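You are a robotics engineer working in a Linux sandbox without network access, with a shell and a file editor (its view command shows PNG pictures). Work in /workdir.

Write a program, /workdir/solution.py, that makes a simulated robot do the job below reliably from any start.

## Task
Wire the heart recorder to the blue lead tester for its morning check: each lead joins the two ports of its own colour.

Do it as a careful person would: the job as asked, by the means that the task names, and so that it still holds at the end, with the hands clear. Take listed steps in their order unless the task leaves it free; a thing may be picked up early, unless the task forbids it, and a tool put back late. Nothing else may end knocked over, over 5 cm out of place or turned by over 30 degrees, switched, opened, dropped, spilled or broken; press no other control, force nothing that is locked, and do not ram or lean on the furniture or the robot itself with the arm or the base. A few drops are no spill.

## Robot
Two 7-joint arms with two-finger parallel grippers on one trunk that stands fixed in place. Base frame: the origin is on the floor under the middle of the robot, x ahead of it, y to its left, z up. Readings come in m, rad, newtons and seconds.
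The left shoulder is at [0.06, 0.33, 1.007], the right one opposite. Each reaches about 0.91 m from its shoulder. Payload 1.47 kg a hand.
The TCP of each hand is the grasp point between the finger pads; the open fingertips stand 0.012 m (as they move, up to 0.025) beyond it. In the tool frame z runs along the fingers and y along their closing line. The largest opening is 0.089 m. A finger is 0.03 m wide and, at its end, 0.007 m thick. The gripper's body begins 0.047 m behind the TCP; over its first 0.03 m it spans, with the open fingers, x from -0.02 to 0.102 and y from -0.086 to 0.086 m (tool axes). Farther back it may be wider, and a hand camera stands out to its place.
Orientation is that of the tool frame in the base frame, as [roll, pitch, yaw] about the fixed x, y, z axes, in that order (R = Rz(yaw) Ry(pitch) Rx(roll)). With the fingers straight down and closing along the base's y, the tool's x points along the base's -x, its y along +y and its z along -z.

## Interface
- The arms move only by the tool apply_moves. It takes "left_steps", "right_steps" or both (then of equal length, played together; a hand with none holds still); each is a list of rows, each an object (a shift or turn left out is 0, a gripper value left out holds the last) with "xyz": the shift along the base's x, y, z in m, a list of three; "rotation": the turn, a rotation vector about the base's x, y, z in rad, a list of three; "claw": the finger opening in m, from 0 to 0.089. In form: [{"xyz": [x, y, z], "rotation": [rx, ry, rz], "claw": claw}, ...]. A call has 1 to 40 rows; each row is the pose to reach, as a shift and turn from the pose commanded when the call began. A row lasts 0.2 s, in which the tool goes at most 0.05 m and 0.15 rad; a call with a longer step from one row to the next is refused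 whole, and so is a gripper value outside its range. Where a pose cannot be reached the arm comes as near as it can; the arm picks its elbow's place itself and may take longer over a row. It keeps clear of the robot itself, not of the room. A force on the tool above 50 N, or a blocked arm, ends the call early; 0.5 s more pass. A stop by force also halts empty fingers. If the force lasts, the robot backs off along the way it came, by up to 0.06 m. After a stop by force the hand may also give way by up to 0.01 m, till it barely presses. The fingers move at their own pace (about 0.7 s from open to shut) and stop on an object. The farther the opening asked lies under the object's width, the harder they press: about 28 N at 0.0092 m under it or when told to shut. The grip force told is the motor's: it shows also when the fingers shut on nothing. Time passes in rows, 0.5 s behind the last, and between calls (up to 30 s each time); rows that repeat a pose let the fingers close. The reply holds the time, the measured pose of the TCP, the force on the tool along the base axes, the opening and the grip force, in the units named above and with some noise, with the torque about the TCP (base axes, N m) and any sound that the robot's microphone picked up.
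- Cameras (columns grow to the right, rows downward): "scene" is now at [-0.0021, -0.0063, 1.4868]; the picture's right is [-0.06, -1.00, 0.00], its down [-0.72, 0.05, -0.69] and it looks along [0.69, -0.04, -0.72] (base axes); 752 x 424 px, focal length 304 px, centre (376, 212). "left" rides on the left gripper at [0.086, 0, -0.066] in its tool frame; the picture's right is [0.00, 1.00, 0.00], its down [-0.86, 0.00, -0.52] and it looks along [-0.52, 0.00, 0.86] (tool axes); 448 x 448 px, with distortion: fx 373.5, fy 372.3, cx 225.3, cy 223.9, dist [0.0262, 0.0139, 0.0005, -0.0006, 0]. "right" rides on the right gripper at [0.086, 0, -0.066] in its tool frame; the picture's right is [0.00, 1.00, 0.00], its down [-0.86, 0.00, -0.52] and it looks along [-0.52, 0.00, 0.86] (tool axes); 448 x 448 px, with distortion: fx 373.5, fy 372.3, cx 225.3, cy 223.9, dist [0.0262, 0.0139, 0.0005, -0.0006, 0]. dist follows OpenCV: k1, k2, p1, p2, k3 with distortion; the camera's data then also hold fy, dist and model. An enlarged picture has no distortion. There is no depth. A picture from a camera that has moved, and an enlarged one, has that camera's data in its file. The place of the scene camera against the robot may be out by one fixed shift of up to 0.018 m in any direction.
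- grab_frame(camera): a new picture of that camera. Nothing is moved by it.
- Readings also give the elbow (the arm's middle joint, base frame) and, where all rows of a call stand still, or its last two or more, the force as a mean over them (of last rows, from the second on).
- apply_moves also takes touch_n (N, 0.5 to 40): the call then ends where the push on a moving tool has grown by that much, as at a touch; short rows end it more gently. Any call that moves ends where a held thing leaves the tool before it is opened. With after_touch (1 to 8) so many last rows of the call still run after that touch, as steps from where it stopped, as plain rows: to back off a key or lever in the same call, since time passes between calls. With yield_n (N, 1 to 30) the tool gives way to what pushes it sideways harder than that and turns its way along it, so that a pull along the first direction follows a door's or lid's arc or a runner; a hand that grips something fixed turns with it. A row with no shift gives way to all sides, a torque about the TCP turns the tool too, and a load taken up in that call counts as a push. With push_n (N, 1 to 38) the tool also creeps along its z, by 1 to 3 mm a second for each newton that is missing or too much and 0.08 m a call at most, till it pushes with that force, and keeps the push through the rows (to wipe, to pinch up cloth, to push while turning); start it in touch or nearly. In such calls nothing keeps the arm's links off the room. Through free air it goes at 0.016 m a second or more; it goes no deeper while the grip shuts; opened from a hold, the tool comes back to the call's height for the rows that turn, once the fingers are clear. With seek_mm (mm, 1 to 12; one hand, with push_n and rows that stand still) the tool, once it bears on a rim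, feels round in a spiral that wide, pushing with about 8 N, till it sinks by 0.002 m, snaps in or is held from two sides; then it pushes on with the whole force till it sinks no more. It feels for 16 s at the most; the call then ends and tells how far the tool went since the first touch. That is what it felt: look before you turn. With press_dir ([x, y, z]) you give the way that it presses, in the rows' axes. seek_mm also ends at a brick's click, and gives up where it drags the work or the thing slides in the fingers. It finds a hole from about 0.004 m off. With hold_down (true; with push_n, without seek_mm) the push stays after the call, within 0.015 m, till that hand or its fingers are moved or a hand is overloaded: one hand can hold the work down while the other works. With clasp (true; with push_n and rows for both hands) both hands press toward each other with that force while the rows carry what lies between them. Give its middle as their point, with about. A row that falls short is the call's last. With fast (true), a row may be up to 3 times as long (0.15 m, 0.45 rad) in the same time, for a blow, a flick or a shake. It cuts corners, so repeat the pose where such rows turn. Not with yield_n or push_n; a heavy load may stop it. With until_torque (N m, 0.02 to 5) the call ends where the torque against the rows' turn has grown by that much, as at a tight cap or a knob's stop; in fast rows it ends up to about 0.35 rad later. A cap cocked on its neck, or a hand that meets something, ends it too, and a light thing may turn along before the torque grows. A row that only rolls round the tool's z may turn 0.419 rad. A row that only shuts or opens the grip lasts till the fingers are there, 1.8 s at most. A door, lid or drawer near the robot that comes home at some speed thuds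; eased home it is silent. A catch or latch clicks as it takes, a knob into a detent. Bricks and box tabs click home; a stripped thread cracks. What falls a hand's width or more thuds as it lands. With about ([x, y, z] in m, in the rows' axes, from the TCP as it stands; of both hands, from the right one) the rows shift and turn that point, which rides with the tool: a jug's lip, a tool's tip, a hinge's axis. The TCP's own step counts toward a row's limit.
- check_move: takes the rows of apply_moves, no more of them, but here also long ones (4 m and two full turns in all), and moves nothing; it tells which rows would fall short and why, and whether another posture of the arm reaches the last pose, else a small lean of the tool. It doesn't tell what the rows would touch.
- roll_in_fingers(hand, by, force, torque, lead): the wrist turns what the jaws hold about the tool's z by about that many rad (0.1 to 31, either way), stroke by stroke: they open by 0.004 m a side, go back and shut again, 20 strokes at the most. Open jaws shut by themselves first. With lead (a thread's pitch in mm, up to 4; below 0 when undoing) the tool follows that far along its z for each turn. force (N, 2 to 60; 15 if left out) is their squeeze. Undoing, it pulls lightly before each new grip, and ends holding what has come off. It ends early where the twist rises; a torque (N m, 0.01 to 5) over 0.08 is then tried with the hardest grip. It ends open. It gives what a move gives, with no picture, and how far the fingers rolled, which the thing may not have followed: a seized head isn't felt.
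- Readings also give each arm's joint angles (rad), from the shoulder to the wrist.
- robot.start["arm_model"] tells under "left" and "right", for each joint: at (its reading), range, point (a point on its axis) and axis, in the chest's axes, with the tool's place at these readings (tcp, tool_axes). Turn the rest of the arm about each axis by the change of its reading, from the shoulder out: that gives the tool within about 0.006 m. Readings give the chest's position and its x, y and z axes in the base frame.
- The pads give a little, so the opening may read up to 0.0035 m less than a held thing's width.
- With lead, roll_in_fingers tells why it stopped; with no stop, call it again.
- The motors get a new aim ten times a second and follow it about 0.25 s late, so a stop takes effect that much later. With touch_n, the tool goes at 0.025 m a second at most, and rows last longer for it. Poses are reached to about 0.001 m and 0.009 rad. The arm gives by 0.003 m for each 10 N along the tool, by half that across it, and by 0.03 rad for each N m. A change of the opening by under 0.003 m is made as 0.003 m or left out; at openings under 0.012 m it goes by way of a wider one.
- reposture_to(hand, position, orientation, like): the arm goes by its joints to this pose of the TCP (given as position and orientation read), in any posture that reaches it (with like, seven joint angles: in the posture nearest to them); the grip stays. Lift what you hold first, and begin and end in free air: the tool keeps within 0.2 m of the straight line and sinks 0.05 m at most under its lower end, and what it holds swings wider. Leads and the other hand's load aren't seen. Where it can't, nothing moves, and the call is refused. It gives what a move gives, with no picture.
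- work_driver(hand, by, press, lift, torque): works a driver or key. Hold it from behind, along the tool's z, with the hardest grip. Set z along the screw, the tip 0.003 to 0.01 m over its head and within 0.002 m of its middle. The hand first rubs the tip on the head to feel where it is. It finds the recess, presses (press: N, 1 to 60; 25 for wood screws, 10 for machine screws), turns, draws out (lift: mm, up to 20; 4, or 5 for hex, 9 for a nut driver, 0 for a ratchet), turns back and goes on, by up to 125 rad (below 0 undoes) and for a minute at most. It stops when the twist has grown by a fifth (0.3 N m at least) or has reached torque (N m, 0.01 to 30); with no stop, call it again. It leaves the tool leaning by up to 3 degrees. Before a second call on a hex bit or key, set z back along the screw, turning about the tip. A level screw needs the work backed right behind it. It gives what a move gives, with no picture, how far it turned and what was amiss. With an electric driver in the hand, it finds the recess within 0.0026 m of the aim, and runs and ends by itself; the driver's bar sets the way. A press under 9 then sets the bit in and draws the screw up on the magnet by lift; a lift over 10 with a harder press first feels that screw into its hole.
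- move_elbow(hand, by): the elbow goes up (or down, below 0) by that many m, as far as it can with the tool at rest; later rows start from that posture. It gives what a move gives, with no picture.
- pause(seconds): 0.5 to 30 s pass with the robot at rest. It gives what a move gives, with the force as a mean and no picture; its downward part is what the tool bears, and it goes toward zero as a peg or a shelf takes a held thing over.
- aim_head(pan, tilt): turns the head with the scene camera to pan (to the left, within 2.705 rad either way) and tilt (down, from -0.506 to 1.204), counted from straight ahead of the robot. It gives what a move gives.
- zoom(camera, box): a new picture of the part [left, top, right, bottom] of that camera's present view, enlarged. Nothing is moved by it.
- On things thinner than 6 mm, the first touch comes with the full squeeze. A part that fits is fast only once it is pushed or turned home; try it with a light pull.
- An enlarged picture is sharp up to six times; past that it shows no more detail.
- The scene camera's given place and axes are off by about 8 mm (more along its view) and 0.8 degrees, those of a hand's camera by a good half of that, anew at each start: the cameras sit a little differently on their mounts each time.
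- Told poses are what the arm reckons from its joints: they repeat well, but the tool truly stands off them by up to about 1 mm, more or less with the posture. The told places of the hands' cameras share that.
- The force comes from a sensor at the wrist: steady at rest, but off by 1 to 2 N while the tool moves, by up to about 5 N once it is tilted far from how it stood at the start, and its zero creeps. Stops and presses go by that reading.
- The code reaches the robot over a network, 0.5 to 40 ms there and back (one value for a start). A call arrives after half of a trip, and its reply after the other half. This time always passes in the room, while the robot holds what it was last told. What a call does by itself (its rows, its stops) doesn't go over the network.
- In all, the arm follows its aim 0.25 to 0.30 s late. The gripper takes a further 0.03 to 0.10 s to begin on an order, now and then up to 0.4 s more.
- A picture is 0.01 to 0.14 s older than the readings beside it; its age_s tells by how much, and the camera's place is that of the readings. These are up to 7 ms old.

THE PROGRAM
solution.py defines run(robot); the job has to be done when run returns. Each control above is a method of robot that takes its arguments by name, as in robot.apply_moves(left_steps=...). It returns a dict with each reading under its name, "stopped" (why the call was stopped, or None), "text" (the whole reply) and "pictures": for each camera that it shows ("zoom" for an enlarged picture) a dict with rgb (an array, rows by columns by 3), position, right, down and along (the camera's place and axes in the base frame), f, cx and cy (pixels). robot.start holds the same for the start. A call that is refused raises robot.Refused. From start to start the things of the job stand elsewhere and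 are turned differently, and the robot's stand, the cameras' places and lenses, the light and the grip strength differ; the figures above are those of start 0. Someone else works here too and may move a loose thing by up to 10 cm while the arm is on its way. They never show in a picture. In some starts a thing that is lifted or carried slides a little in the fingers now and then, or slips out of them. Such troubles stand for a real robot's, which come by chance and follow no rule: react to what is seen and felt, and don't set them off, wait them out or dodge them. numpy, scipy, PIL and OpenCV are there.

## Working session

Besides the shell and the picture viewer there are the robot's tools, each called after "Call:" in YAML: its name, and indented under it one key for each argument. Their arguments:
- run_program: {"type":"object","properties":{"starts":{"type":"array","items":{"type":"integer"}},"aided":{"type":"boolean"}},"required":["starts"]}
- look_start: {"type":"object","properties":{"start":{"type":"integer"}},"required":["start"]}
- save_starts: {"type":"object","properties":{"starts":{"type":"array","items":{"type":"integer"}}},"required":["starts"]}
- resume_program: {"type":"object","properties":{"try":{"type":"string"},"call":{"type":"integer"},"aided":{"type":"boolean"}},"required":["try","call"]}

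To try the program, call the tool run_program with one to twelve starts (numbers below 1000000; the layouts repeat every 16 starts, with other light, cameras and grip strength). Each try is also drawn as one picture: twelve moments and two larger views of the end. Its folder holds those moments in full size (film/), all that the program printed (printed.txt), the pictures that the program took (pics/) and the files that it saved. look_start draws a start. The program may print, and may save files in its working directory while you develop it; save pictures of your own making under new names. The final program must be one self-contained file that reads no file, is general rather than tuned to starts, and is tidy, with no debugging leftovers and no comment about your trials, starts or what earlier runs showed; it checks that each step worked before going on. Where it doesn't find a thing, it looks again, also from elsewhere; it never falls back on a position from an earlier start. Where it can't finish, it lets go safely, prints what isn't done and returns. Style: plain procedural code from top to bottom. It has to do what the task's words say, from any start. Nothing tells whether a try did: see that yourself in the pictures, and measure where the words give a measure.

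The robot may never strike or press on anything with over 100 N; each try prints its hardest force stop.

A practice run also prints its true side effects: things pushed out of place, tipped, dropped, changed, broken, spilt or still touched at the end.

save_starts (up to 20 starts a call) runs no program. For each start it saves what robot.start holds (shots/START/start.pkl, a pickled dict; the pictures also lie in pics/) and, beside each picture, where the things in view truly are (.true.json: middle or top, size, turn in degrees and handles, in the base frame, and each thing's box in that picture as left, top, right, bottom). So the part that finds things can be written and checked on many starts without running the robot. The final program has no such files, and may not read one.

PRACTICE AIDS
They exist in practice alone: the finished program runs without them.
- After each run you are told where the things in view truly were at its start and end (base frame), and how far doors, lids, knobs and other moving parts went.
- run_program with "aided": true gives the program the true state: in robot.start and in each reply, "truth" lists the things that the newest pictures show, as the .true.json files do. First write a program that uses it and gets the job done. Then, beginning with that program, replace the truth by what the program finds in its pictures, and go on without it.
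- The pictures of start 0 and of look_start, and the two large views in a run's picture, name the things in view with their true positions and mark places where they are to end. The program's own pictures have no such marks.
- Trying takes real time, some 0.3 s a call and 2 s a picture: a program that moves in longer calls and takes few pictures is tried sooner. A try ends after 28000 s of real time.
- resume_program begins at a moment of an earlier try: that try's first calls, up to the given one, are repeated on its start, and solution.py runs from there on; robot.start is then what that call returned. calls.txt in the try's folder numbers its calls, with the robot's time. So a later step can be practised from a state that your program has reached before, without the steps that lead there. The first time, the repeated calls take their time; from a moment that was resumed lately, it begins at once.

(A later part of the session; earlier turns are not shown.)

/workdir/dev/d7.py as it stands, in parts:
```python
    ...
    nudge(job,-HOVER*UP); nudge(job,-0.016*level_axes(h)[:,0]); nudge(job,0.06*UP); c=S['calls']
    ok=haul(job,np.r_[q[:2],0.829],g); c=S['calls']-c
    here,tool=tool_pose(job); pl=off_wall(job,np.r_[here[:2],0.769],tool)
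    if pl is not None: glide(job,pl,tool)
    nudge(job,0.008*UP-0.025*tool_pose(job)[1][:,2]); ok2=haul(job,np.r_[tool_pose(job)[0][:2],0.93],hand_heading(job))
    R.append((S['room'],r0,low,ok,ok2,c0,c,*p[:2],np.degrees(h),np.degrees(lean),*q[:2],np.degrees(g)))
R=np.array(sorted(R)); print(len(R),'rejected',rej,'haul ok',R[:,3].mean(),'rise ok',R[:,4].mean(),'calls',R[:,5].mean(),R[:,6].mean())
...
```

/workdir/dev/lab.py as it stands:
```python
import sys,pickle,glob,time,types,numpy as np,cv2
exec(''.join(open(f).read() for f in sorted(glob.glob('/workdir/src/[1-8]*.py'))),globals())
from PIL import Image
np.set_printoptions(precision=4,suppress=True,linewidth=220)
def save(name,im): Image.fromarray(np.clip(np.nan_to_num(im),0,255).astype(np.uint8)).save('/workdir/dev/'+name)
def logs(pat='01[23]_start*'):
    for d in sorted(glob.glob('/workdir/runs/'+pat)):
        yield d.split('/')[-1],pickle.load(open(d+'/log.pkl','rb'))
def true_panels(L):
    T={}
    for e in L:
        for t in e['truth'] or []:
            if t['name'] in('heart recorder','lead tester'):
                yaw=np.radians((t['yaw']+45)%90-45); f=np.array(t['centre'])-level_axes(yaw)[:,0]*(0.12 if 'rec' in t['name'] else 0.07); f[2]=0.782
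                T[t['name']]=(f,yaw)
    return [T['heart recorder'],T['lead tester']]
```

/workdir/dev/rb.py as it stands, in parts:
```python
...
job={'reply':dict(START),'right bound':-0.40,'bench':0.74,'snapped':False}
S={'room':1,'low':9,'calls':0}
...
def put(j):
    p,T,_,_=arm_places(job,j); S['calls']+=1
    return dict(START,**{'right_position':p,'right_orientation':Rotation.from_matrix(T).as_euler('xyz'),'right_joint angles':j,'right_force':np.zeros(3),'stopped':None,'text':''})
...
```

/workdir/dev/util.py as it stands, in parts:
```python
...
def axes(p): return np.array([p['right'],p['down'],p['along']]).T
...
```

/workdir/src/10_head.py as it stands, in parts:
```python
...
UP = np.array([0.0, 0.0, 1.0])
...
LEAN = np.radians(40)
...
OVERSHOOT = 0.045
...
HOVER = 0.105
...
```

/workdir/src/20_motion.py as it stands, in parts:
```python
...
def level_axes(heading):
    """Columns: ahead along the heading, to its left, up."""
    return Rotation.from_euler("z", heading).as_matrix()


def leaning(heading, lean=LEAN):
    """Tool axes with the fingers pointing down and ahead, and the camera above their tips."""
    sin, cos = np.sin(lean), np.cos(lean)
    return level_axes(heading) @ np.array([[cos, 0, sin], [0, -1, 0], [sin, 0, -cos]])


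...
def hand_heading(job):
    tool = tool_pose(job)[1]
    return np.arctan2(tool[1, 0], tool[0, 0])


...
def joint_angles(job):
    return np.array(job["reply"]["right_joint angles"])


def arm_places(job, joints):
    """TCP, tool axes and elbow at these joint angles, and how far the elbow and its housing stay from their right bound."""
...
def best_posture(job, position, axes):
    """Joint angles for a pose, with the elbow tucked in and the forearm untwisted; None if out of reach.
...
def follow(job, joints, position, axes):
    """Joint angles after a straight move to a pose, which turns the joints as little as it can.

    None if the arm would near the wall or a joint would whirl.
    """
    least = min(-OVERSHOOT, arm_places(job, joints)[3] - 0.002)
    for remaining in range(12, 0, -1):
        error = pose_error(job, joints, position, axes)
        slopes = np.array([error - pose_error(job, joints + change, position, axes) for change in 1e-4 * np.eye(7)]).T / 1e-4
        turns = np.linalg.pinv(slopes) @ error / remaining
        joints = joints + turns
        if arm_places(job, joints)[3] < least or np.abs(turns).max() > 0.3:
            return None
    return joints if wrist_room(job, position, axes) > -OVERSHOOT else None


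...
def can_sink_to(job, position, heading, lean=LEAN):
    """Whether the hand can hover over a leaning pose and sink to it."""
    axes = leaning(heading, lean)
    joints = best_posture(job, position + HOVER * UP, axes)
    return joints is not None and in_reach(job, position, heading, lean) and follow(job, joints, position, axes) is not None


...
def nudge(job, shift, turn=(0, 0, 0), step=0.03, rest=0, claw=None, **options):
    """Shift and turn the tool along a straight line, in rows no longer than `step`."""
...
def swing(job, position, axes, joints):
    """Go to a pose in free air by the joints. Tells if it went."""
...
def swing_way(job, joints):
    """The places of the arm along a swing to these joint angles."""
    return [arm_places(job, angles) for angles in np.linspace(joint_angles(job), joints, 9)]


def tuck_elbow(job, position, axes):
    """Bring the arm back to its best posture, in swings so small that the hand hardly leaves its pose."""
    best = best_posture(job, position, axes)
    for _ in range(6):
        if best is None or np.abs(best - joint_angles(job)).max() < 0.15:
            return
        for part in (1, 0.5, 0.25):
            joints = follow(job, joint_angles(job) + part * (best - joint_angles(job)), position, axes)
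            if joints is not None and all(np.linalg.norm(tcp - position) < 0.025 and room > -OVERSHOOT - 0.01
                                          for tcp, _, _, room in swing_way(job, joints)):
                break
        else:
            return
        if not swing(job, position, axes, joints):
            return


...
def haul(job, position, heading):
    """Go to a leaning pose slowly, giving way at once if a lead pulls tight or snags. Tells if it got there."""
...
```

```bash
cd /workdir; cp -r src src_v4; python3 - <<'E'
import re
p='src/20_motion.py'; s=open(p).read()
s=s.replace('''    None if the arm would near the wall or a joint would whirl.
    """
    least = min(-OVERSHOOT, arm_places(job, joints)[3] - 0.002)
''','''    None if the arm would near the wall, a joint would whirl or the forearm would turn over.
    """
    least, most = min(-OVERSHOOT, arm_places(job, joints)[3] - 0.002), max(1.5, abs(joints[4]) + 0.1)
''')
s=s.replace("np.abs(turns).max() > 0.3:","np.abs(turns).max() > 0.3 or abs(joints[4]) > most:")
open(p,'w').write(s)
p='dev/d7.py'; s=open(p).read()
s=s.replace("c=S['calls']-c\n","c=S['calls']-c; j5=joint_angles(job)[4]\n").replace("np.degrees(g)))","np.degrees(g),j5))").replace("t0<240","t0<150")
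s+="print('j5',(np.abs(R[:,-1])>1.5).mean()); print(R[np.argsort(-R[:,6])[:8]].round(3))\n"
open(p,'w').write(s)
E
cd dev; (python3 d7.py 1 > o1.txt &  python3 d7.py 2 > o2.txt; wait); cat o1.txt o2.txt
```

```text
no hover [ 0.6053 -0.1945  0.769 ] 0.2893200923737944 1.57 0.6981317007977318
no hover [ 0.6329 -0.1032  0.769 ] -0.9611858707719025 1.57 1.0471975511965976
235 rejected 24 haul ok 0.8765957446808511 rise ok 0.9659574468085106 calls 3.8978723404255318 5.012765957446809
[[ -0.044  -0.003   0.096   1.      0.      3.      9.      0.616  -0.03   99.343  60.      0.523  -0.119  35.842  -0.804]
 [ -0.044   0.134   0.102   0.      1.      3.      5.      0.53   -0.114 -44.601  40.      0.598  -0.127  69.813  -1.283]
 [ -0.044  -0.005   0.102   1.      1.      4.      4.      0.629  -0.05   45.71   40.      0.537  -0.062  -5.826  -0.642]
 [ -0.044  -0.016   0.105   0.      1.      4.      0.      0.635  -0.169  17.852  40.      0.626  -0.306 -95.899   0.448]
 [ -0.043  -0.003   0.102   1.      1.      4.     10.      0.637   0.089   5.318  40.      0.615  -0.106  73.891   1.157]
 [ -0.043   0.036   0.102   1.      1.      3.     14.      0.699  -0.319 -67.954  40.      0.652  -0.091  62.468   1.145]
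 [ -0.042   0.109   0.102   1.      1.      3.     13.      0.525  -0.281 -79.539  40.      0.658  -0.081  54.282   1.134]
 [ -0.042   0.036   0.102   1.      1.      3.      4.      0.603   0.146  25.086  60.      0.601   0.034  62.769   0.51 ]]
[[ -0.034  -0.01    0.096   1.      1.      5.      2.      0.555  -0.002  51.688  40.      0.567  -0.046  24.296  -0.039]
 [ -0.032   0.014   0.096   1.      1.      5.      2.      0.545   0.131  43.842  60.      0.57    0.094  60.866   0.063]
 [  0.036   0.036   0.096   1.      1.      3.      2.      0.571  -0.062 -47.462  40.      0.589  -0.22  -66.897  -0.431]
 [ -0.044  -0.003   0.096   1.      0.      3.      9.      0.616  -0.03   99.343  60.      0.523  -0.119  35.842  -0.804]
 [ -0.027  -0.007   0.097   0.      1.      5.      3.      0.637  -0.016 108.64   40.      0.525  -0.122   1.543   1.284]
 [ -0.004  -0.004   0.097   1.      1.      4.     12.      0.577   0.12  105.822  40.      0.559  -0.019 -55.175  -0.645]]
[[ -0.044  -0.003   0.096   1.      0.      3.      9.      0.616  -0.03   99.343  60.      0.523  -0.119  35.842  -0.804]
 [ -0.044   0.134   0.102   0.      1.      3.      5.      0.53   -0.114 -44.601  40.      0.598  -0.127  69.813  -1.283]
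 [ -0.044  -0.016   0.105   0.      1.      4.      0.      0.635  -0.169  17.852  40.      0.626  -0.306 -95.899   0.448]
 [ -0.038  -0.002   0.102   0.      1.      3.      2.      0.64   -0.091  74.356  40.      0.572  -0.166   2.538   1.285]
 [ -0.037  -0.026   0.105   0.      1.      3.      0.      0.547  -0.156  78.1    40.      0.604  -0.313 -41.863   1.272]
 [ -0.036  -0.006   0.102   0.      1.      3.      3.      0.706  -0.137 107.048  40.      0.556  -0.313 -92.098   1.282]
 [ -0.034  -0.003   0.102   0.      1.      3.      2.      0.565  -0.109 106.893  40.      0.598  -0.185   5.843   1.466]
 [ -0.033  -0.008   0.102   0.      1.      4.      2.      0.68   -0.121  97.83   40.      0.598  -0.32   -6.096   1.453]
 [ -0.033   0.134   0.102   0.      1.      3.      6.      0.585  -0.101 -29.236  40.      0.58   -0.113  88.03   -1.219]
 [ -0.033   0.036   0.102   0.      0.      2.      4.      0.523  -0.263 -11.246  40.      0.54   -0.032  70.73   -1.168]
 [ -0.032  -0.008   0.105   0.      1.      3.      2.      0.626  -0.146 111.563  40.      0.607  -0.335 -84.239   1.39 ]
 [ -0.032   0.036   0.102   0.      0.      2.      4.      0.636  -0.111 -18.395  40.      0.529  -0.118  84.839  -0.91 ]]
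j5 0.0
[[ -0.04    0.036   0.101   1.      1.      3.     18.      0.57   -0.027 -78.933  40.      0.559  -0.083  82.164   1.143]
 [ -0.037   0.036   0.102   1.      1.      3.     15.      0.576  -0.18  -67.011  40.      0.6    -0.073  97.269   0.914]
 [ -0.043   0.036   0.102   1.      1.      3.     14.      0.699  -0.319 -67.954  40.      0.652  -0.091  62.468   1.145]
 [ -0.042   0.109   0.102   1.      1.      3.     13.      0.525  -0.281 -79.539  40.      0.658  -0.081  54.282   1.134]
 [ -0.042   0.108   0.105   1.      1.      2.     13.      0.656  -0.189 -95.111  40.      0.647   0.061  88.666   0.67 ]
 [ -0.025  -0.003   0.099   1.      1.      3.     13.      0.562  -0.134 -76.5    60.      0.659   0.001  67.012   0.703]
 [ -0.027   0.036   0.102   1.      1.      3.     13.      0.584  -0.1   -64.483  60.      0.526   0.061  93.49    0.65 ]
 [ -0.04    0.036   0.102   1.      1.      5.     12.      0.526   0.074 -39.021  40.      0.63   -0.029  83.048   0.89 ]]
no hover [ 0.5374 -0.1521  0.769 ] 0.35396321476037507 0.35396321476037507 0.6981317007977318
no hover [ 0.5922 -0.2008  0.769 ] 0.3229245893014867 -0.37707541069851325 0.6981317007977318
no hover [ 0.5967 -0.3622  0.769 ] -0.150663522616997 -0.850663522616997 0.6981317007977318
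227 rejected 22 haul ok 0.9295154185022027 rise ok 0.9559471365638766 calls 3.947136563876652 5.3039647577092515
[[ -0.053  -0.003   0.105   0.      1.      2.      4.      0.697  -0.2   -23.87   40.      0.566  -0.162  77.811  -1.087]
 [ -0.051  -0.003   0.102   1.      1.      2.      8.      0.534  -0.216 -12.971  60.      0.538  -0.014  53.651   0.804]
 [ -0.045  -0.002   0.102   0.      1.      3.      3.      0.641  -0.038 105.047  40.      0.58   -0.269 -37.568   1.287]
 [ -0.045  -0.006   0.102   1.      1.      5.      6.      0.718  -0.192  17.413  40.      0.608  -0.108 -60.432  -0.503]
 [ -0.045   0.036   0.102   1.      1.      6.      4.      0.576  -0.133 -27.673  40.      0.599  -0.122  25.884  -0.39 ]
 [ -0.045  -0.016   0.105   0.      0.      3.      1.      0.549  -0.16   94.024  40.      0.541  -0.258  14.239   1.335]
 [ -0.044   0.036   0.102   1.      1.      3.      6.      0.596  -0.262  -7.083  40.      0.558  -0.058  40.269  -0.799]
 [ -0.044   0.122   0.105   1.      1.      2.     14.      0.667  -0.136 -93.088  40.      0.629  -0.058  95.914   0.862]]
[[ -0.024  -0.008   0.095   0.      1.      3.      0.      0.546  -0.07   75.55   40.      0.618  -0.253 -25.489   1.273]
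 [ -0.003  -0.003   0.095   1.      0.      3.      4.      0.56   -0.069 -46.408  40.      0.533   0.061 -76.222  -0.869]
 [ -0.003  -0.003   0.096   1.      1.      2.      2.      0.584  -0.343 -59.658  40.      0.574  -0.278 -64.891  -0.342]
 [  0.013   0.013   0.096   1.      1.      8.      2.      0.544   0.129  -5.015  40.      0.572   0.117 -28.298  -0.999]
 [ -0.     -0.      0.096   1.      1.      8.      5.      0.546   0.108 -16.078  40.      0.592   0.111  43.431  -0.006]
 [ -0.008  -0.008   0.097   1.      1.      5.      7.      0.678  -0.144  54.303  40.      0.575   0.07   27.437   0.   ]]
[[ -0.053  -0.003   0.105   0.      1.      2.      4.      0.697  -0.2   -23.87   40.      0.566  -0.162  77.811  -1.087]
 [ -0.045  -0.002   0.102   0.      1.      3.      3.      0.641  -0.038 105.047  40.      0.58   -0.269 -37.568   1.287]
 [ -0.045  -0.016   0.105   0.      0.      3.      1.      0.549  -0.16   94.024  40.      0.541  -0.258  14.239   1.335]
 [ -0.042   0.05    0.102   0.      1.      3.      2.      0.624  -0.105  13.201  40.      0.582  -0.11   77.108  -1.205]
 [ -0.04   -0.004   0.105   0.      1.      2.      2.      0.61   -0.129  81.686  40.      0.625  -0.251  -6.952   1.282]
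 [ -0.04   -0.003   0.102   0.      0.      2.      4.      0.626  -0.25  -19.621  40.      0.648  -0.085  66.482  -1.067]
 [ -0.034   0.036   0.102   1.      0.      2.      3.      0.528  -0.05    4.881  40.      0.537  -0.152  30.348  -0.764]
 [ -0.034  -0.002   0.101   0.      1.      3.      2.      0.605  -0.059 107.128  40.      0.575  -0.27  -30.008   1.464]
 [ -0.034  -0.013   0.105   0.      1.      3.      1.      0.59   -0.145  83.051  40.      0.643  -0.296 -35.117   1.395]
 [ -0.032  -0.002   0.105   0.      1.      2.      2.      0.65   -0.152  81.713  40.      0.544  -0.13  -16.1     1.282]
 [ -0.03    0.104   0.102   0.      0.      3.      4.      0.562  -0.274 -22.909  40.      0.54   -0.089  94.859  -1.475]
 [ -0.03    0.134   0.108   1.      0.      2.      7.      0.704  -0.021 -47.073  60.      0.58   -0.237  16.626  -0.836]]
j5 0.0
[[  -0.043   -0.01     0.098    1.       1.      10.      16.       0.631   -0.1    -96.675   40.       0.556   -0.026   70.195    1.186]
 [  -0.04     0.036    0.102    1.       1.       3.      16.       0.653   -0.258  -80.357   40.       0.656   -0.08    95.512    0.879]
 [  -0.039    0.081    0.102    1.       1.       3.      15.       0.631   -0.239 -111.217   40.       0.612    0.      70.455    0.87 ]
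 [  -0.036    0.108    0.102    1.       1.       3.      15.       0.603   -0.212  -97.892   40.       0.539    0.025   84.302    0.896]
 [  -0.038    0.036    0.108    1.       1.       2.      14.       0.692    0.095  -23.389   60.       0.563   -0.075   93.493    1.002]
 [  -0.044    0.122    0.105    1.       1.       2.      14.       0.667   -0.136  -93.088   40.       0.629   -0.058   95.914    0.862]
 [  -0.035   -0.003    0.102    1.       1.       3.      14.       0.57    -0.111  -18.615   40.       0.591   -0.11    74.92     1.194]
 [  -0.042   -0.003    0.1      1.       1.       3.      13.       0.578   -0.069  -55.023   40.       0.606   -0.048   67.353    1.125]]
```

```bash
cd /workdir; cp src_v4/20_motion.py src/20_motion.py; cd dev; cat > d9.py <<'E'
from rb import *
import rb
G=haul.__globals__; _t=G['tuck_elbow']
def tuck(job,position,axes):
    b=best_posture(job,position,axes); j=joint_angles(job)
    if b is not None and np.abs(b-j).max()>0.9:
        W=swing_way(job,b); d=np.array([w[0]-position for w in W])
        print('  at',position.round(3),round(np.degrees(hand_heading(job))),'j',j.round(2),'b',b.round(2),'dev %.3f z %.3f %.3f room %.3f'%(np.linalg.norm(d,axis=1).max(),d[:,2].min(),d[:,2].max(),min(w[3] for w in W)),'tilt %.0f'%max(np.degrees(Rotation.from_matrix(w[1]@axes.T).magnitude()) for w in W))
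        swing(job,position,axes,b); return
    _t(job,position,axes)
G['tuck_elbow']=tuck
rng=np.random.default_rng(int(sys.argv[1])); t0=time.time(); n=0
while time.time()-t0<60:
    p=np.array([rng.uniform(0.52,0.72),rng.uniform(-0.42,0.15),0.769]); h=rng.uniform(-2,2); lean=LEAN
    q=np.array([rng.uniform(0.52,0.66),rng.uniform(-0.36,0.12),0.769]); g=rng.uniform(-1.7,1.7) if n%2 else rng.uniform(-0.4,0.1)
    if np.linalg.norm(p-q)>0.25 or not (can_sink_to(job,p,h,lean) and can_sink_to(job,q,g)): continue
    n+=1
    job['reply']=put(best_posture(job,p+HOVER*UP,leaning(h,lean)))
    nudge(job,-HOVER*UP); nudge(job,-0.016*level_axes(h)[:,0]); nudge(job,0.06*UP)
    ok=haul(job,np.r_[q[:2],0.829],g)
    if not ok: print('FAIL',p.round(3),round(np.degrees(h)),q.round(3),round(np.degrees(g)))
print(n)
E
(python3 d9.py 1 > o1.txt &  python3 d9.py 2 > o2.txt; wait); cat o1.txt o2.txt
```

```text
  at [ 0.622 -0.215  0.829] 21 j [ 0.24  0.39  0.06  2.06  2.02  0.02 -2.08] b [ 0.42  0.48 -0.49  2.2  -1.14 -0.46  0.95] dev 0.135 z -0.000 0.065 room -0.008 tilt 18
  at [ 0.63  -0.135  0.829] 15 j [ 0.18  0.5   0.36  2.14  1.04 -0.33 -0.94] b [ 0.52  0.45 -0.2   2.27 -0.04 -0.27  0.16] dev 0.016 z -0.000 0.007 room 0.013 tilt 2
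  at [ 0.628 -0.087  0.829] 27 j [ 0.38  0.53  0.18  1.88  1.94 -0.12 -1.95] b [ 0.26  0.48  0.13  2.21 -0.08 -0.24 -0.03] dev 0.057 z -0.000 0.017 room 0.007 tilt 6
  at [ 0.568 -0.099  0.829] -17 j [ 1.65  0.75 -1.09  2.28  0.3   0.1   0.83] b [ 1.46  0.56 -1.    2.25 -0.63  0.14  1.56] dev 0.006 z -0.004 0.000 room 0.148 tilt 1
  at [ 0.626 -0.172  0.83 ] -70 j [ 0.23  1.95 -0.71 -0.87 -0.05  2.09  1.7 ] b [ 0.96  0.73 -0.58  1.66 -0.38  0.98  1.95] dev 0.151 z 0.000 0.068 room 0.008 tilt 13
  at [0.564 0.008 0.829] 4 j [ 1.53  0.69 -0.85  2.17  0.34 -0.02  0.52] b [ 1.35  0.58 -0.8   2.13 -0.71  0.01  1.39] dev 0.009 z -0.000 0.000 room 0.156 tilt 1
  at [ 0.588 -0.175  0.829] 34 j [ 0.31  0.31  0.04  2.19  1.87  0.15 -2.06] b [ 0.43  0.47 -0.47  2.22 -1.28 -0.56  0.9 ] dev 0.143 z -0.000 0.060 room -0.005 tilt 23
  at [0.6   0.042 0.829] 8 j [ 1.39  0.76 -0.75  1.97  0.4   0.03  0.4 ] b [ 1.13  0.64 -0.59  1.94 -0.67  0.06  1.27] dev 0.007 z -0.002 0.000 room 0.152 tilt 1
  at [ 0.6   -0.119  0.829] 14 j [ 0.86  0.5  -0.36  1.95  2.37 -0.09 -2.04] b [ 0.76  0.42 -0.38  2.35 -0.02 -0.29  0.25] dev 0.081 z -0.000 0.027 room 0.057 tilt 9
  at [ 0.57  -0.1    0.829] -12 j [ 1.63  0.74 -1.04  2.29  0.55  0.04  0.53] b [ 1.46  0.57 -1.03  2.28 -0.6   0.04  1.45] dev 0.008 z 0.000 0.001 room 0.150 tilt 1
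  at [ 0.555 -0.226  0.829] 27 j [ 0.71  0.22 -0.44  2.34  2.05  0.21 -2.14] b [ 0.55  0.38 -0.66  2.45 -1.08 -0.6   0.73] dev 0.149 z -0.003 0.048 room -0.001 tilt 25
  at [ 0.58  -0.04   0.829] 16 j [ 1.16  0.56 -0.8   2.19 -0.91 -0.25  1.27] b [ 1.07  0.49 -0.54  2.28  0.01 -0.23  0.37] dev 0.012 z -0.000 0.005 room 0.112 tilt 1
  at [0.543 0.035 0.829] 54 j [ 0.02  0.56  0.77  2.12  1.03 -0.17 -1.44] b [ 0.    0.54  0.61  2.24 -0.06 -0.19 -0.43] dev 0.016 z -0.000 0.006 room -0.002 tilt 1
  at [ 0.59  -0.096  0.829] 34 j [ 0.34  0.41  0.19  2.04  1.99 -0.   -2.1 ] b [ 0.3   0.44 -0.1   2.23 -0.98 -0.34  0.67] dev 0.111 z -0.000 0.046 room -0.006 tilt 13
  at [ 0.567 -0.082  0.829] 6 j [ 1.36  0.58 -1.03  2.28 -0.97 -0.23  1.5 ] b [ 1.33  0.51 -0.81  2.38  0.04 -0.21  0.56] dev 0.014 z 0.000 0.005 room 0.133 tilt 1
  at [ 0.659 -0.248  0.829] -5 j [ 0.57  0.57 -0.27  1.84  2.18 -0.19 -1.77] b [ 0.65  0.5  -0.49  2.25  0.01 -0.22  0.36] dev 0.067 z -0.000 0.035 room 0.041 tilt 6
  at [0.56  0.098 0.829] 31 j [ 0.92  0.59 -0.34  1.94 -0.96 -0.1   1.15] b [ 1.04  0.6  -0.33  2.04 -0.   -0.14  0.29] dev 0.011 z -0.000 0.004 room 0.123 tilt 1
  at [ 0.602 -0.095  0.829] 15 j [-0.35  1.02  1.25  2.    1.18 -0.98 -1.5 ] b [ 0.82  0.45 -0.4   2.31 -0.01 -0.27  0.27] dev 0.074 z -0.057 -0.000 room -0.031 tilt 10
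  at [ 0.66  -0.131  0.829] 20 j [ 0.05  0.6   0.5   1.91  1.44 -0.29 -1.52] b [ 0.25  0.51  0.05  2.15 -0.06 -0.22  0.  ] dev 0.034 z -0.000 0.018 room -0.002 tilt 4
FAIL [ 0.711 -0.03   0.769] 48 [ 0.66  -0.251  0.769] 20
  at [ 0.622 -0.073  0.829] 36 j [ 0.03  0.52  0.28  2.15 -0.63 -0.21  0.26] b [-0.04  0.53  0.53  2.18  0.36 -0.21 -0.67] dev 0.014 z 0.000 0.008 room -0.030 tilt 1
  at [ 0.588 -0.083  0.829] 29 j [ 0.49  0.44  0.06  1.97  2.22 -0.05 -2.21] b [ 0.25  0.41  0.15  2.34 -0.11 -0.3  -0.03] dev 0.077 z -0.002 0.011 room 0.003 tilt 9
  at [ 0.53  -0.111  0.829] -22 j [ 1.83  0.78 -1.2   2.38  0.35  0.16  0.92] b [ 1.67  0.54 -1.14  2.36 -0.6   0.19  1.64] dev 0.005 z -0.004 0.000 room 0.151 tilt 1
  at [ 0.651 -0.111  0.829] 12 j [ 0.02  0.7   0.66  1.85  1.46 -0.53 -1.46] b [ 0.66  0.53 -0.31  2.15 -0.01 -0.2   0.25] dev 0.035 z -0.000 0.011 room 0.010 tilt 7
  at [ 0.66  -0.048  0.829] 27 j [ 0.46  0.59  0.11  1.93  0.93 -0.13 -0.9 ] b [ 0.39  0.58  0.05  2.03 -0.04 -0.16 -0.01] dev 0.012 z -0.000 0.007 room 0.035 tilt 1
  at [ 0.605 -0.193  0.829] 10 j [ 0.63  0.43 -0.29  1.98  2.65 -0.07 -2.42] b [ 0.54  0.37 -0.29  2.42 -0.05 -0.33  0.19] dev 0.101 z -0.002 0.023 room 0.016 tilt 12
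  at [ 0.591 -0.179  0.829] -17 j [ 1.46  0.69 -0.99  2.33  0.66 -0.03  0.35] b [ 1.39  0.6  -1.06  2.36 -0.27 -0.05  1.12] dev 0.008 z 0.000 0.004 room 0.146 tilt 0
  at [ 0.619 -0.195  0.829] 11 j [ 0.71  0.46 -0.35  2.02  2.22 -0.02 -1.96] b [ 0.41  0.39 -0.18  2.37 -0.06 -0.32  0.14] dev 0.074 z -0.000 0.015 room 0.004 tilt 9
  at [ 0.574 -0.169  0.829] 21 j [ 0.6   0.33 -0.19  2.13  2.4   0.02 -2.32] b [ 0.44  0.33 -0.26  2.48 -0.46 -0.39  0.35] dev 0.113 z -0.003 0.026 room -0.003 tilt 15
  at [ 0.528 -0.029  0.829] 30 j [ 0.83  0.4  -0.2   1.98  2.86 -0.07 -2.72] b [ 0.8   0.36 -0.23  2.44 -0.06 -0.35  0.16] dev 0.117 z -0.008 0.021 room 0.065 tilt 13
  at [0.537 0.012 0.829] 5 j [ 1.66  0.7  -0.9   2.21  0.62 -0.02  0.32] b [ 1.47  0.56 -0.89  2.2  -0.75 -0.    1.45] dev 0.014 z 0.000 0.004 room 0.160 tilt 0
  at [ 0.568 -0.089  0.829] 6 j [ 1.36  0.57 -1.04  2.3  -0.92 -0.24  1.44] b [ 1.31  0.5  -0.8   2.39  0.04 -0.23  0.54] dev 0.013 z -0.000 0.004 room 0.128 tilt 1
FAIL [ 0.536 -0.086  0.769] -104 [ 0.588 -0.102  0.769] 88
  at [0.641 0.031 0.829] -7 j [ 1.37  0.89 -0.85  1.78  0.21  0.24  0.81] b [ 0.98  0.69 -0.44  1.74 -0.72  0.33  1.46] dev 0.018 z -0.017 0.000 room 0.148 tilt 3
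  at [ 0.589 -0.099  0.829] 23 j [ 0.63  0.44 -0.11  1.96  2.42 -0.07 -2.29] b [ 0.46  0.39 -0.06  2.37 -0.08 -0.32  0.09] dev 0.088 z -0.002 0.017 room 0.023 tilt 10
  at [ 0.546 -0.012  0.829] 49 j [ 0.21  0.44  0.49  2.06  1.79 -0.03 -2.07] b [-0.15  0.51  0.74  2.33  0.22 -0.23 -0.68] dev 0.037 z -0.010 -0.000 room -0.023 tilt 5
  at [ 0.55  -0.019  0.829] 22 j [ 0.7   0.44  0.08  2.23  0.97 -0.34 -0.66] b [ 1.07  0.44 -0.48  2.35  0.   -0.28  0.31] dev 0.013 z 0.000 0.005 room 0.095 tilt 2
  at [ 0.554 -0.026  0.829] -6 j [ 1.69  0.76 -1.01  2.22  0.44  0.07  0.63] b [ 1.44  0.56 -0.89  2.19 -0.74  0.11  1.56] dev 0.008 z -0.005 0.000 room 0.154 tilt 1
  at [ 0.636 -0.13   0.829] -26 j [ 1.45  0.89 -1.05  2.05  0.41  0.25  0.81] b [ 1.17  0.64 -0.81  2.04 -0.52  0.27  1.49] dev 0.010 z -0.009 0.000 room 0.142 tilt 2
  at [ 0.58  -0.112  0.829] 78 j [ 0.28  0.83 -0.34  1.54 -1.95 -1.02  1.06] b [ 0.35  0.4  -0.12  2.05  1.18  0.73 -2.06] dev 0.240 z -0.013 0.098 room -0.002 tilt 51
  at [ 0.548 -0.122  0.829] 85 j [ 0.4   0.83 -0.52  1.63 -1.87 -1.16  0.88] b [ 0.42  0.36 -0.23  2.12  1.15  0.84 -2.16] dev 0.262 z -0.020 0.088 room -0.002 tilt 58
  at [ 0.659 -0.073  0.829] 23 j [ 0.45  0.58  0.11  1.95  1.05 -0.16 -0.98] b [ 0.41  0.55 -0.02  2.07 -0.04 -0.18  0.04] dev 0.016 z -0.000 0.009 room 0.034 tilt 1
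  at [ 0.573 -0.075  0.829] 41 j [ 0.37  0.38  0.19  2.1   1.87  0.06 -2.04] b [ 0.32  0.46 -0.13  2.19 -1.21 -0.39  0.82] dev 0.119 z -0.000 0.052 room -0.003 tilt 16
  at [ 0.569 -0.093  0.829] -7 j [ 1.56  0.66 -0.96  2.32  0.47 -0.05  0.48] b [ 1.47  0.59 -1.03  2.32 -0.48 -0.05  1.27] dev 0.008 z 0.000 0.003 room 0.154 tilt 0
  at [0.596 0.052 0.829] 9 j [ 1.38  0.75 -0.73  1.97  0.37  0.02  0.41] b [ 1.13  0.64 -0.57  1.94 -0.68  0.06  1.26] dev 0.007 z -0.002 0.000 room 0.153 tilt 1
  at [0.562 0.102 0.829] 17 j [ 1.41  0.73 -0.67  1.97  0.33 -0.01  0.36] b [ 1.14  0.62 -0.5   1.92 -0.79  0.05  1.29] dev 0.009 z -0.002 0.000 room 0.158 tilt 1
  at [0.571 0.026 0.829] -7 j [ 1.61  0.82 -0.96  2.03  0.19  0.2   0.91] b [ 1.22  0.58 -0.6   1.97 -0.8   0.31  1.63] dev 0.019 z -0.018 0.000 room 0.154 tilt 3
  at [ 0.634 -0.169  0.829] 5 j [ 0.75  0.55 -0.32  1.88  2.26 -0.15 -1.86] b [ 0.76  0.48 -0.47  2.29  0.   -0.25  0.32] dev 0.072 z -0.000 0.033 room 0.058 tilt 7
  at [ 0.621 -0.066  0.829] 22 j [ 0.4   0.51  0.21  2.1   0.9  -0.26 -0.8 ] b [ 0.57  0.49 -0.13  2.2  -0.04 -0.24  0.13] dev 0.013 z -0.000 0.007 room 0.050 tilt 1
172
  at [ 0.601 -0.015  0.829] 39 j [ 0.25  0.56  0.46  1.92  1.56 -0.16 -1.74] b [ 0.2   0.52  0.31  2.17 -0.09 -0.21 -0.17] dev 0.038 z 0.000 0.014 room 0.012 tilt 4
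  at [0.581 0.068 0.829] -5 j [ 1.55  0.86 -0.9   1.88  0.13  0.26  0.96] b [ 1.07  0.62 -0.39  1.82 -0.85  0.4   1.63] dev 0.027 z -0.026 0.000 room 0.155 tilt 4
  at [ 0.648 -0.138  0.829] 19 j [ 0.39  0.53  0.08  1.87  1.97 -0.12 -1.91] b [ 0.28  0.48  0.02  2.21 -0.07 -0.24  0.03] dev 0.058 z -0.000 0.019 room 0.002 tilt 6
  at [0.527 0.109 0.829] 22 j [ 1.44  0.66 -0.63  2.06  0.42 -0.07  0.22] b [ 1.28  0.6  -0.61  2.02 -0.72 -0.05  1.21] dev 0.012 z 0.000 0.005 room 0.167 tilt 1
  at [0.611 0.031 0.829] 19 j [ 1.19  0.69 -0.5   1.92  1.   -0.04 -0.45] b [ 1.04  0.62 -0.46  2.03  0.   -0.11  0.41] dev 0.011 z 0.000 0.006 room 0.143 tilt 1
  at [0.577 0.108 0.829] -6 j [ 1.58  0.95 -0.92  1.75  0.23  0.36  0.95] b [ 0.96  0.67 -0.19  1.69 -0.92  0.54  1.68] dev 0.048 z -0.044 0.000 room 0.160 tilt 7
  at [ 0.606 -0.039  0.829] 3 j [ 1.42  0.75 -0.81  2.06  0.95  0.01 -0.09] b [ 1.24  0.62 -0.78  2.14 -0.35 -0.06  1.  ] dev 0.014 z 0.000 0.008 room 0.151 tilt 1
  at [ 0.563 -0.144  0.829] 19 j [ 0.72  0.35 -0.28  2.1   2.64 -0.02 -2.48] b [ 0.51  0.31 -0.17  2.51 -0.08 -0.38  0.12] dev 0.107 z -0.007 0.015 room 0.013 tilt 14
  at [0.573 0.086 0.829] 6 j [ 1.51  0.81 -0.82  1.93  0.26  0.12  0.65] b [ 1.1   0.62 -0.45  1.87 -0.87  0.22  1.5 ] dev 0.017 z -0.016 0.000 room 0.156 tilt 3
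  at [0.607 0.084 0.829] 3 j [ 1.43  0.87 -0.81  1.8   0.25  0.18  0.69] b [ 0.99  0.68 -0.36  1.75 -0.82  0.29  1.46] dev 0.021 z -0.020 0.000 room 0.153 tilt 3
  at [ 0.539 -0.26   0.829] 11 j [ 0.82  0.22 -0.58  2.33  2.52  0.08 -2.4 ] b [ 0.71  0.27 -0.72  2.66 -0.55 -0.5   0.47] dev 0.137 z -0.006 0.033 room -0.003 tilt 20
  at [ 0.631 -0.223  0.829] 16 j [ 0.53  0.43 -0.23  2.05  2.02  0.05 -1.93] b [ 0.4   0.46 -0.44  2.23 -0.97 -0.38  0.85] dev 0.115 z -0.000 0.054 room -0.005 tilt 15
  at [ 0.535 -0.024  0.829] 49 j [ 0.11  0.43  0.58  2.08  1.95 -0.05 -2.26] b [ 0.24  0.44  0.08  2.24 -1.14 -0.34  0.66] dev 0.119 z -0.000 0.049 room -0.005 tilt 13
  at [0.651 0.087 0.829] 7 j [ 1.24  0.9  -0.68  1.66  0.22  0.18  0.58] b [ 0.89  0.76 -0.32  1.62 -0.69  0.25  1.23] dev 0.012 z -0.012 0.000 room 0.149 tilt 2
  at [0.604 0.071 0.829] 13 j [ 1.31  0.76 -0.66  1.91  0.33  0.02  0.38] b [ 1.06  0.66 -0.5   1.87 -0.65  0.06  1.17] dev 0.006 z -0.002 0.000 room 0.152 tilt 1
  at [ 0.55  -0.247  0.829] -16 j [ 1.46  0.59 -1.35  2.53 -0.85 -0.25  1.52] b [ 1.44  0.5  -1.13  2.6   0.06 -0.23  0.7 ] dev 0.012 z -0.000 0.003 room 0.117 tilt 1
  at [ 0.583 -0.056  0.829] 39 j [-0.22  0.6   0.91  2.15  1.12 -0.33 -1.48] b [ 0.09  0.46  0.26  2.27 -0.55 -0.26  0.19] dev 0.039 z -0.000 0.017 room -0.025 tilt 5
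FAIL [0.572 0.107 0.769] 86 [ 0.583 -0.096  0.769] 39
  at [ 0.59  -0.087  0.829] 0 j [ 1.17  0.53 -0.85  2.16 -1.16 -0.07  1.69] b [ 1.32  0.58 -0.85  2.3  -0.04 -0.14  0.72] dev 0.015 z -0.000 0.000 room 0.111 tilt 1
  at [0.583 0.01  0.829] 26 j [ 0.69  0.53  0.08  2.04  1.13 -0.24 -0.92] b [ 0.84  0.5  -0.26  2.18 -0.02 -0.22  0.21] dev 0.020 z -0.000 0.012 room 0.098 tilt 2
  at [0.602 0.014 0.829] -1 j [ 1.47  0.8  -0.87  2.    0.36  0.09  0.59] b [ 1.16  0.62 -0.63  1.96 -0.72  0.15  1.43] dev 0.009 z -0.008 0.000 room 0.150 tilt 2
  at [ 0.582 -0.228  0.829] 13 j [ 0.57  0.32 -0.27  2.15  2.44  0.02 -2.33] b [ 0.52  0.34 -0.46  2.49 -0.54 -0.42  0.49] dev 0.123 z -0.001 0.036 room -0.004 tilt 16
  at [0.637 0.091 0.829] 2 j [ 1.34  0.93 -0.78  1.66  0.24  0.24  0.71] b [ 0.9   0.74 -0.28  1.61 -0.79  0.35  1.4 ] dev 0.023 z -0.022 0.000 room 0.151 tilt 4
  at [0.556 0.009 0.829] 28 j [ 1.11  0.55 -0.7   2.15 -1.02 -0.32  1.21] b [ 0.88  0.46 -0.28  2.27 -0.03 -0.26  0.21] dev 0.014 z -0.000 0.006 room 0.095 tilt 2
  at [ 0.6   -0.097  0.829] 34 j [ 0.41  0.42  0.11  2.03  1.91  0.02 -2.  ] b [ 0.29  0.46 -0.1   2.19 -1.03 -0.33  0.73] dev 0.106 z -0.000 0.046 room -0.007 tilt 13
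  at [ 0.572 -0.116  0.829] -17 j [ 1.62  0.74 -1.07  2.31  0.4   0.06  0.71] b [ 1.46  0.57 -1.04  2.29 -0.6   0.08  1.49] dev 0.005 z -0.001 0.000 room 0.148 tilt 1
FAIL [ 0.685 -0.177  0.769] -95 [ 0.643 -0.218  0.769] -1
  at [ 0.642 -0.186  0.829] 15 j [ 0.34  0.49  0.03  1.9   2.21 -0.09 -2.14] b [ 0.3   0.45 -0.16  2.26 -0.46 -0.29  0.4 ] dev 0.095 z -0.000 0.037 room -0.009 tilt 10
  at [0.655 0.047 0.829] -13 j [ 1.34  0.98 -0.87  1.61  0.17  0.41  0.98] b [ 0.88  0.76 -0.28  1.57 -0.76  0.53  1.56] dev 0.031 z -0.028 0.000 room 0.149 tilt 4
  at [ 0.61  -0.182  0.829] 20 j [ 0.31  0.4   0.06  2.02  2.28 -0.03 -2.29] b [ 0.4   0.42 -0.32  2.31 -0.79 -0.37  0.64] dev 0.124 z -0.000 0.049 room -0.005 tilt 15
  at [ 0.63  -0.075  0.829] 22 j [ 0.54  0.56  0.05  1.81  2.03 -0.17 -1.9 ] b [ 0.53  0.49 -0.11  2.18 -0.04 -0.23  0.11] dev 0.061 z -0.000 0.025 room 0.044 tilt 6
  at [ 0.618 -0.041  0.829] -4 j [ 1.4   0.76 -0.86  2.07  0.43  0.05  0.48] b [ 1.2   0.63 -0.75  2.05 -0.56  0.06  1.29] dev 0.005 z -0.001 0.000 room 0.147 tilt 1
  at [0.361 0.004 0.806] -42 j [ 0.61  2.2  -0.85 -1.41 -0.02  2.38  1.84] b [ 1.86  0.48 -0.79  2.19 -0.46  0.85  2.18] dev 0.294 z 0.000 0.152 room 0.102 tilt 27
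  at [ 0.606 -0.1    0.829] 3 j [ 1.14  0.56 -0.86  2.19 -0.91 -0.17  1.39] b [ 1.16  0.54 -0.72  2.28  0.03 -0.18  0.54] dev 0.012 z -0.000 0.004 room 0.114 tilt 1
  at [ 0.526 -0.08   0.829] 15 j [ 0.46  0.36  0.3   2.41  0.99 -0.47 -0.62] b [ 1.28  0.38 -0.73  2.53  0.03 -0.34  0.39] dev 0.012 z -0.006 0.000 room 0.059 tilt 1
  at [ 0.531 -0.13   0.829] -13 j [ 1.75  0.66 -1.12  2.47  0.48 -0.04  0.6 ] b [ 1.69  0.58 -1.23  2.47 -0.48 -0.04  1.38] dev 0.008 z 0.000 0.003 room 0.156 tilt 0
  at [ 0.612 -0.055  0.829] 24 j [-0.04  0.7   0.82  1.96  1.33 -0.53 -1.46] b [ 0.59  0.48 -0.13  2.21 -0.05 -0.24  0.12] dev 0.028 z -0.000 0.005 room 0.013 tilt 6
  at [ 0.601 -0.242  0.829] 17 j [ 0.24  0.34  0.02  2.12  2.25  0.02 -2.28] b [ 0.48  0.42 -0.56  2.35 -0.97 -0.47  0.8 ] dev 0.141 z -0.000 0.056 room -0.015 tilt 19
  at [ 0.556 -0.224  0.829] 7 j [ 0.79  0.3  -0.51  2.18  2.88 -0.01 -2.65] b [ 0.67  0.27 -0.45  2.62 -0.05 -0.42  0.21] dev 0.123 z -0.009 0.019 room 0.009 tilt 16
  at [0.658 0.085 0.829] -6 j [ 1.3   1.   -0.8   1.53  0.17  0.38  0.89] b [ 0.84  0.8  -0.2   1.48 -0.8   0.51  1.48] dev 0.031 z -0.029 0.000 room 0.151 tilt 4
  at [0.59  0.023 0.829] 43 j [ 0.27  0.57  0.47  2.02  0.99 -0.17 -1.19] b [ 0.26  0.54  0.32  2.13 -0.08 -0.19 -0.2 ] dev 0.016 z -0.000 0.008 room 0.028 tilt 1
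  at [ 0.574 -0.081  0.829] 15 j [ 1.    0.51 -0.44  1.93  2.6  -0.12 -2.2 ] b [ 1.    0.43 -0.52  2.38  0.01 -0.29  0.33] dev 0.093 z 0.000 0.035 room 0.088 tilt 10
  at [ 0.563 -0.061  0.829] -10 j [ 1.67  0.76 -1.04  2.25  0.46  0.08  0.64] b [ 1.45  0.56 -0.95  2.22 -0.68  0.11  1.54] dev 0.007 z -0.004 0.000 room 0.151 tilt 1
  at [ 0.566 -0.068  0.829] 39 j [ 0.26  0.4   0.33  2.05  2.1  -0.03 -2.27] b [ 0.26  0.41  0.01  2.3  -0.86 -0.34  0.51] dev 0.112 z -0.000 0.039 room -0.007 tilt 13
  at [ 0.558 -0.108  0.829] -18 j [ 1.7   0.77 -1.11  2.32  0.45  0.1   0.72] b [ 1.52  0.56 -1.06  2.3  -0.62  0.12  1.56] dev 0.006 z -0.003 0.000 room 0.149 tilt 1
  at [0.63  0.055 0.829] -7 j [ 1.41  0.92 -0.86  1.74  0.2   0.29  0.87] b [ 0.96  0.7  -0.35  1.69 -0.78  0.41  1.53] dev 0.026 z -0.024 0.000 room 0.150 tilt 4
  at [ 0.586 -0.07   0.829] 25 j [ 0.67  0.47 -0.1   1.91  2.46 -0.1  -2.32] b [ 0.56  0.41 -0.12  2.33 -0.07 -0.3   0.11] dev 0.089 z -0.000 0.022 room 0.041 tilt 10
  at [ 0.57  -0.047  0.829] -3 j [ 1.58  0.72 -0.93  2.22  0.62 -0.01  0.34] b [ 1.41  0.58 -0.93  2.22 -0.62 -0.01  1.37] dev 0.011 z 0.000 0.004 room 0.154 tilt 0
  at [ 0.614 -0.003  0.829] 32 j [ 0.47  0.57  0.23  1.95  1.17 -0.18 -1.16] b [ 0.47  0.54  0.05  2.11 -0.05 -0.2   0.  ] dev 0.021 z -0.000 0.011 room 0.053 tilt 2
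  at [0.587 0.032 0.829] 9 j [ 1.4   0.72 -0.74  2.05  0.41 -0.01  0.37] b [ 1.2   0.62 -0.67  2.02 -0.64  0.01  1.24] dev 0.008 z 0.000 0.001 room 0.154 tilt 0
  at [ 0.566 -0.162  0.829] 78 j [ 0.19  0.77 -0.33  1.65 -1.97 -1.04  0.95] b [ 0.47  0.37 -0.36  2.13  1.22  0.84 -2.16] dev 0.246 z -0.019 0.083 room -0.024 tilt 54
  at [0.559 0.046 0.829] 3 j [ 1.6   0.77 -0.9   2.07  0.33  0.08  0.63] b [ 1.26  0.58 -0.65  2.01 -0.83  0.16  1.54] dev 0.012 z -0.010 0.000 room 0.155 tilt 2
  at [ 0.561 -0.015  0.829] 4 j [ 1.53  0.66 -0.86  2.23  0.42 -0.06  0.43] b [ 1.42  0.58 -0.89  2.21 -0.59 -0.05  1.28] dev 0.009 z 0.000 0.003 room 0.159 tilt 0
  at [ 0.624 -0.04   0.829] 13 j [ 0.23  0.73  0.61  1.77  1.53 -0.6  -1.43] b [ 0.98  0.57 -0.5   2.13  0.01 -0.16  0.41] dev 0.042 z -0.000 0.010 room 0.063 tilt 9
  at [0.602 0.03  0.829] -13 j [ 1.56  0.93 -0.98  1.86  0.28  0.33  0.93] b [ 1.07  0.63 -0.44  1.82 -0.78  0.45  1.66] dev 0.032 z -0.030 0.000 room 0.152 tilt 5
170
```

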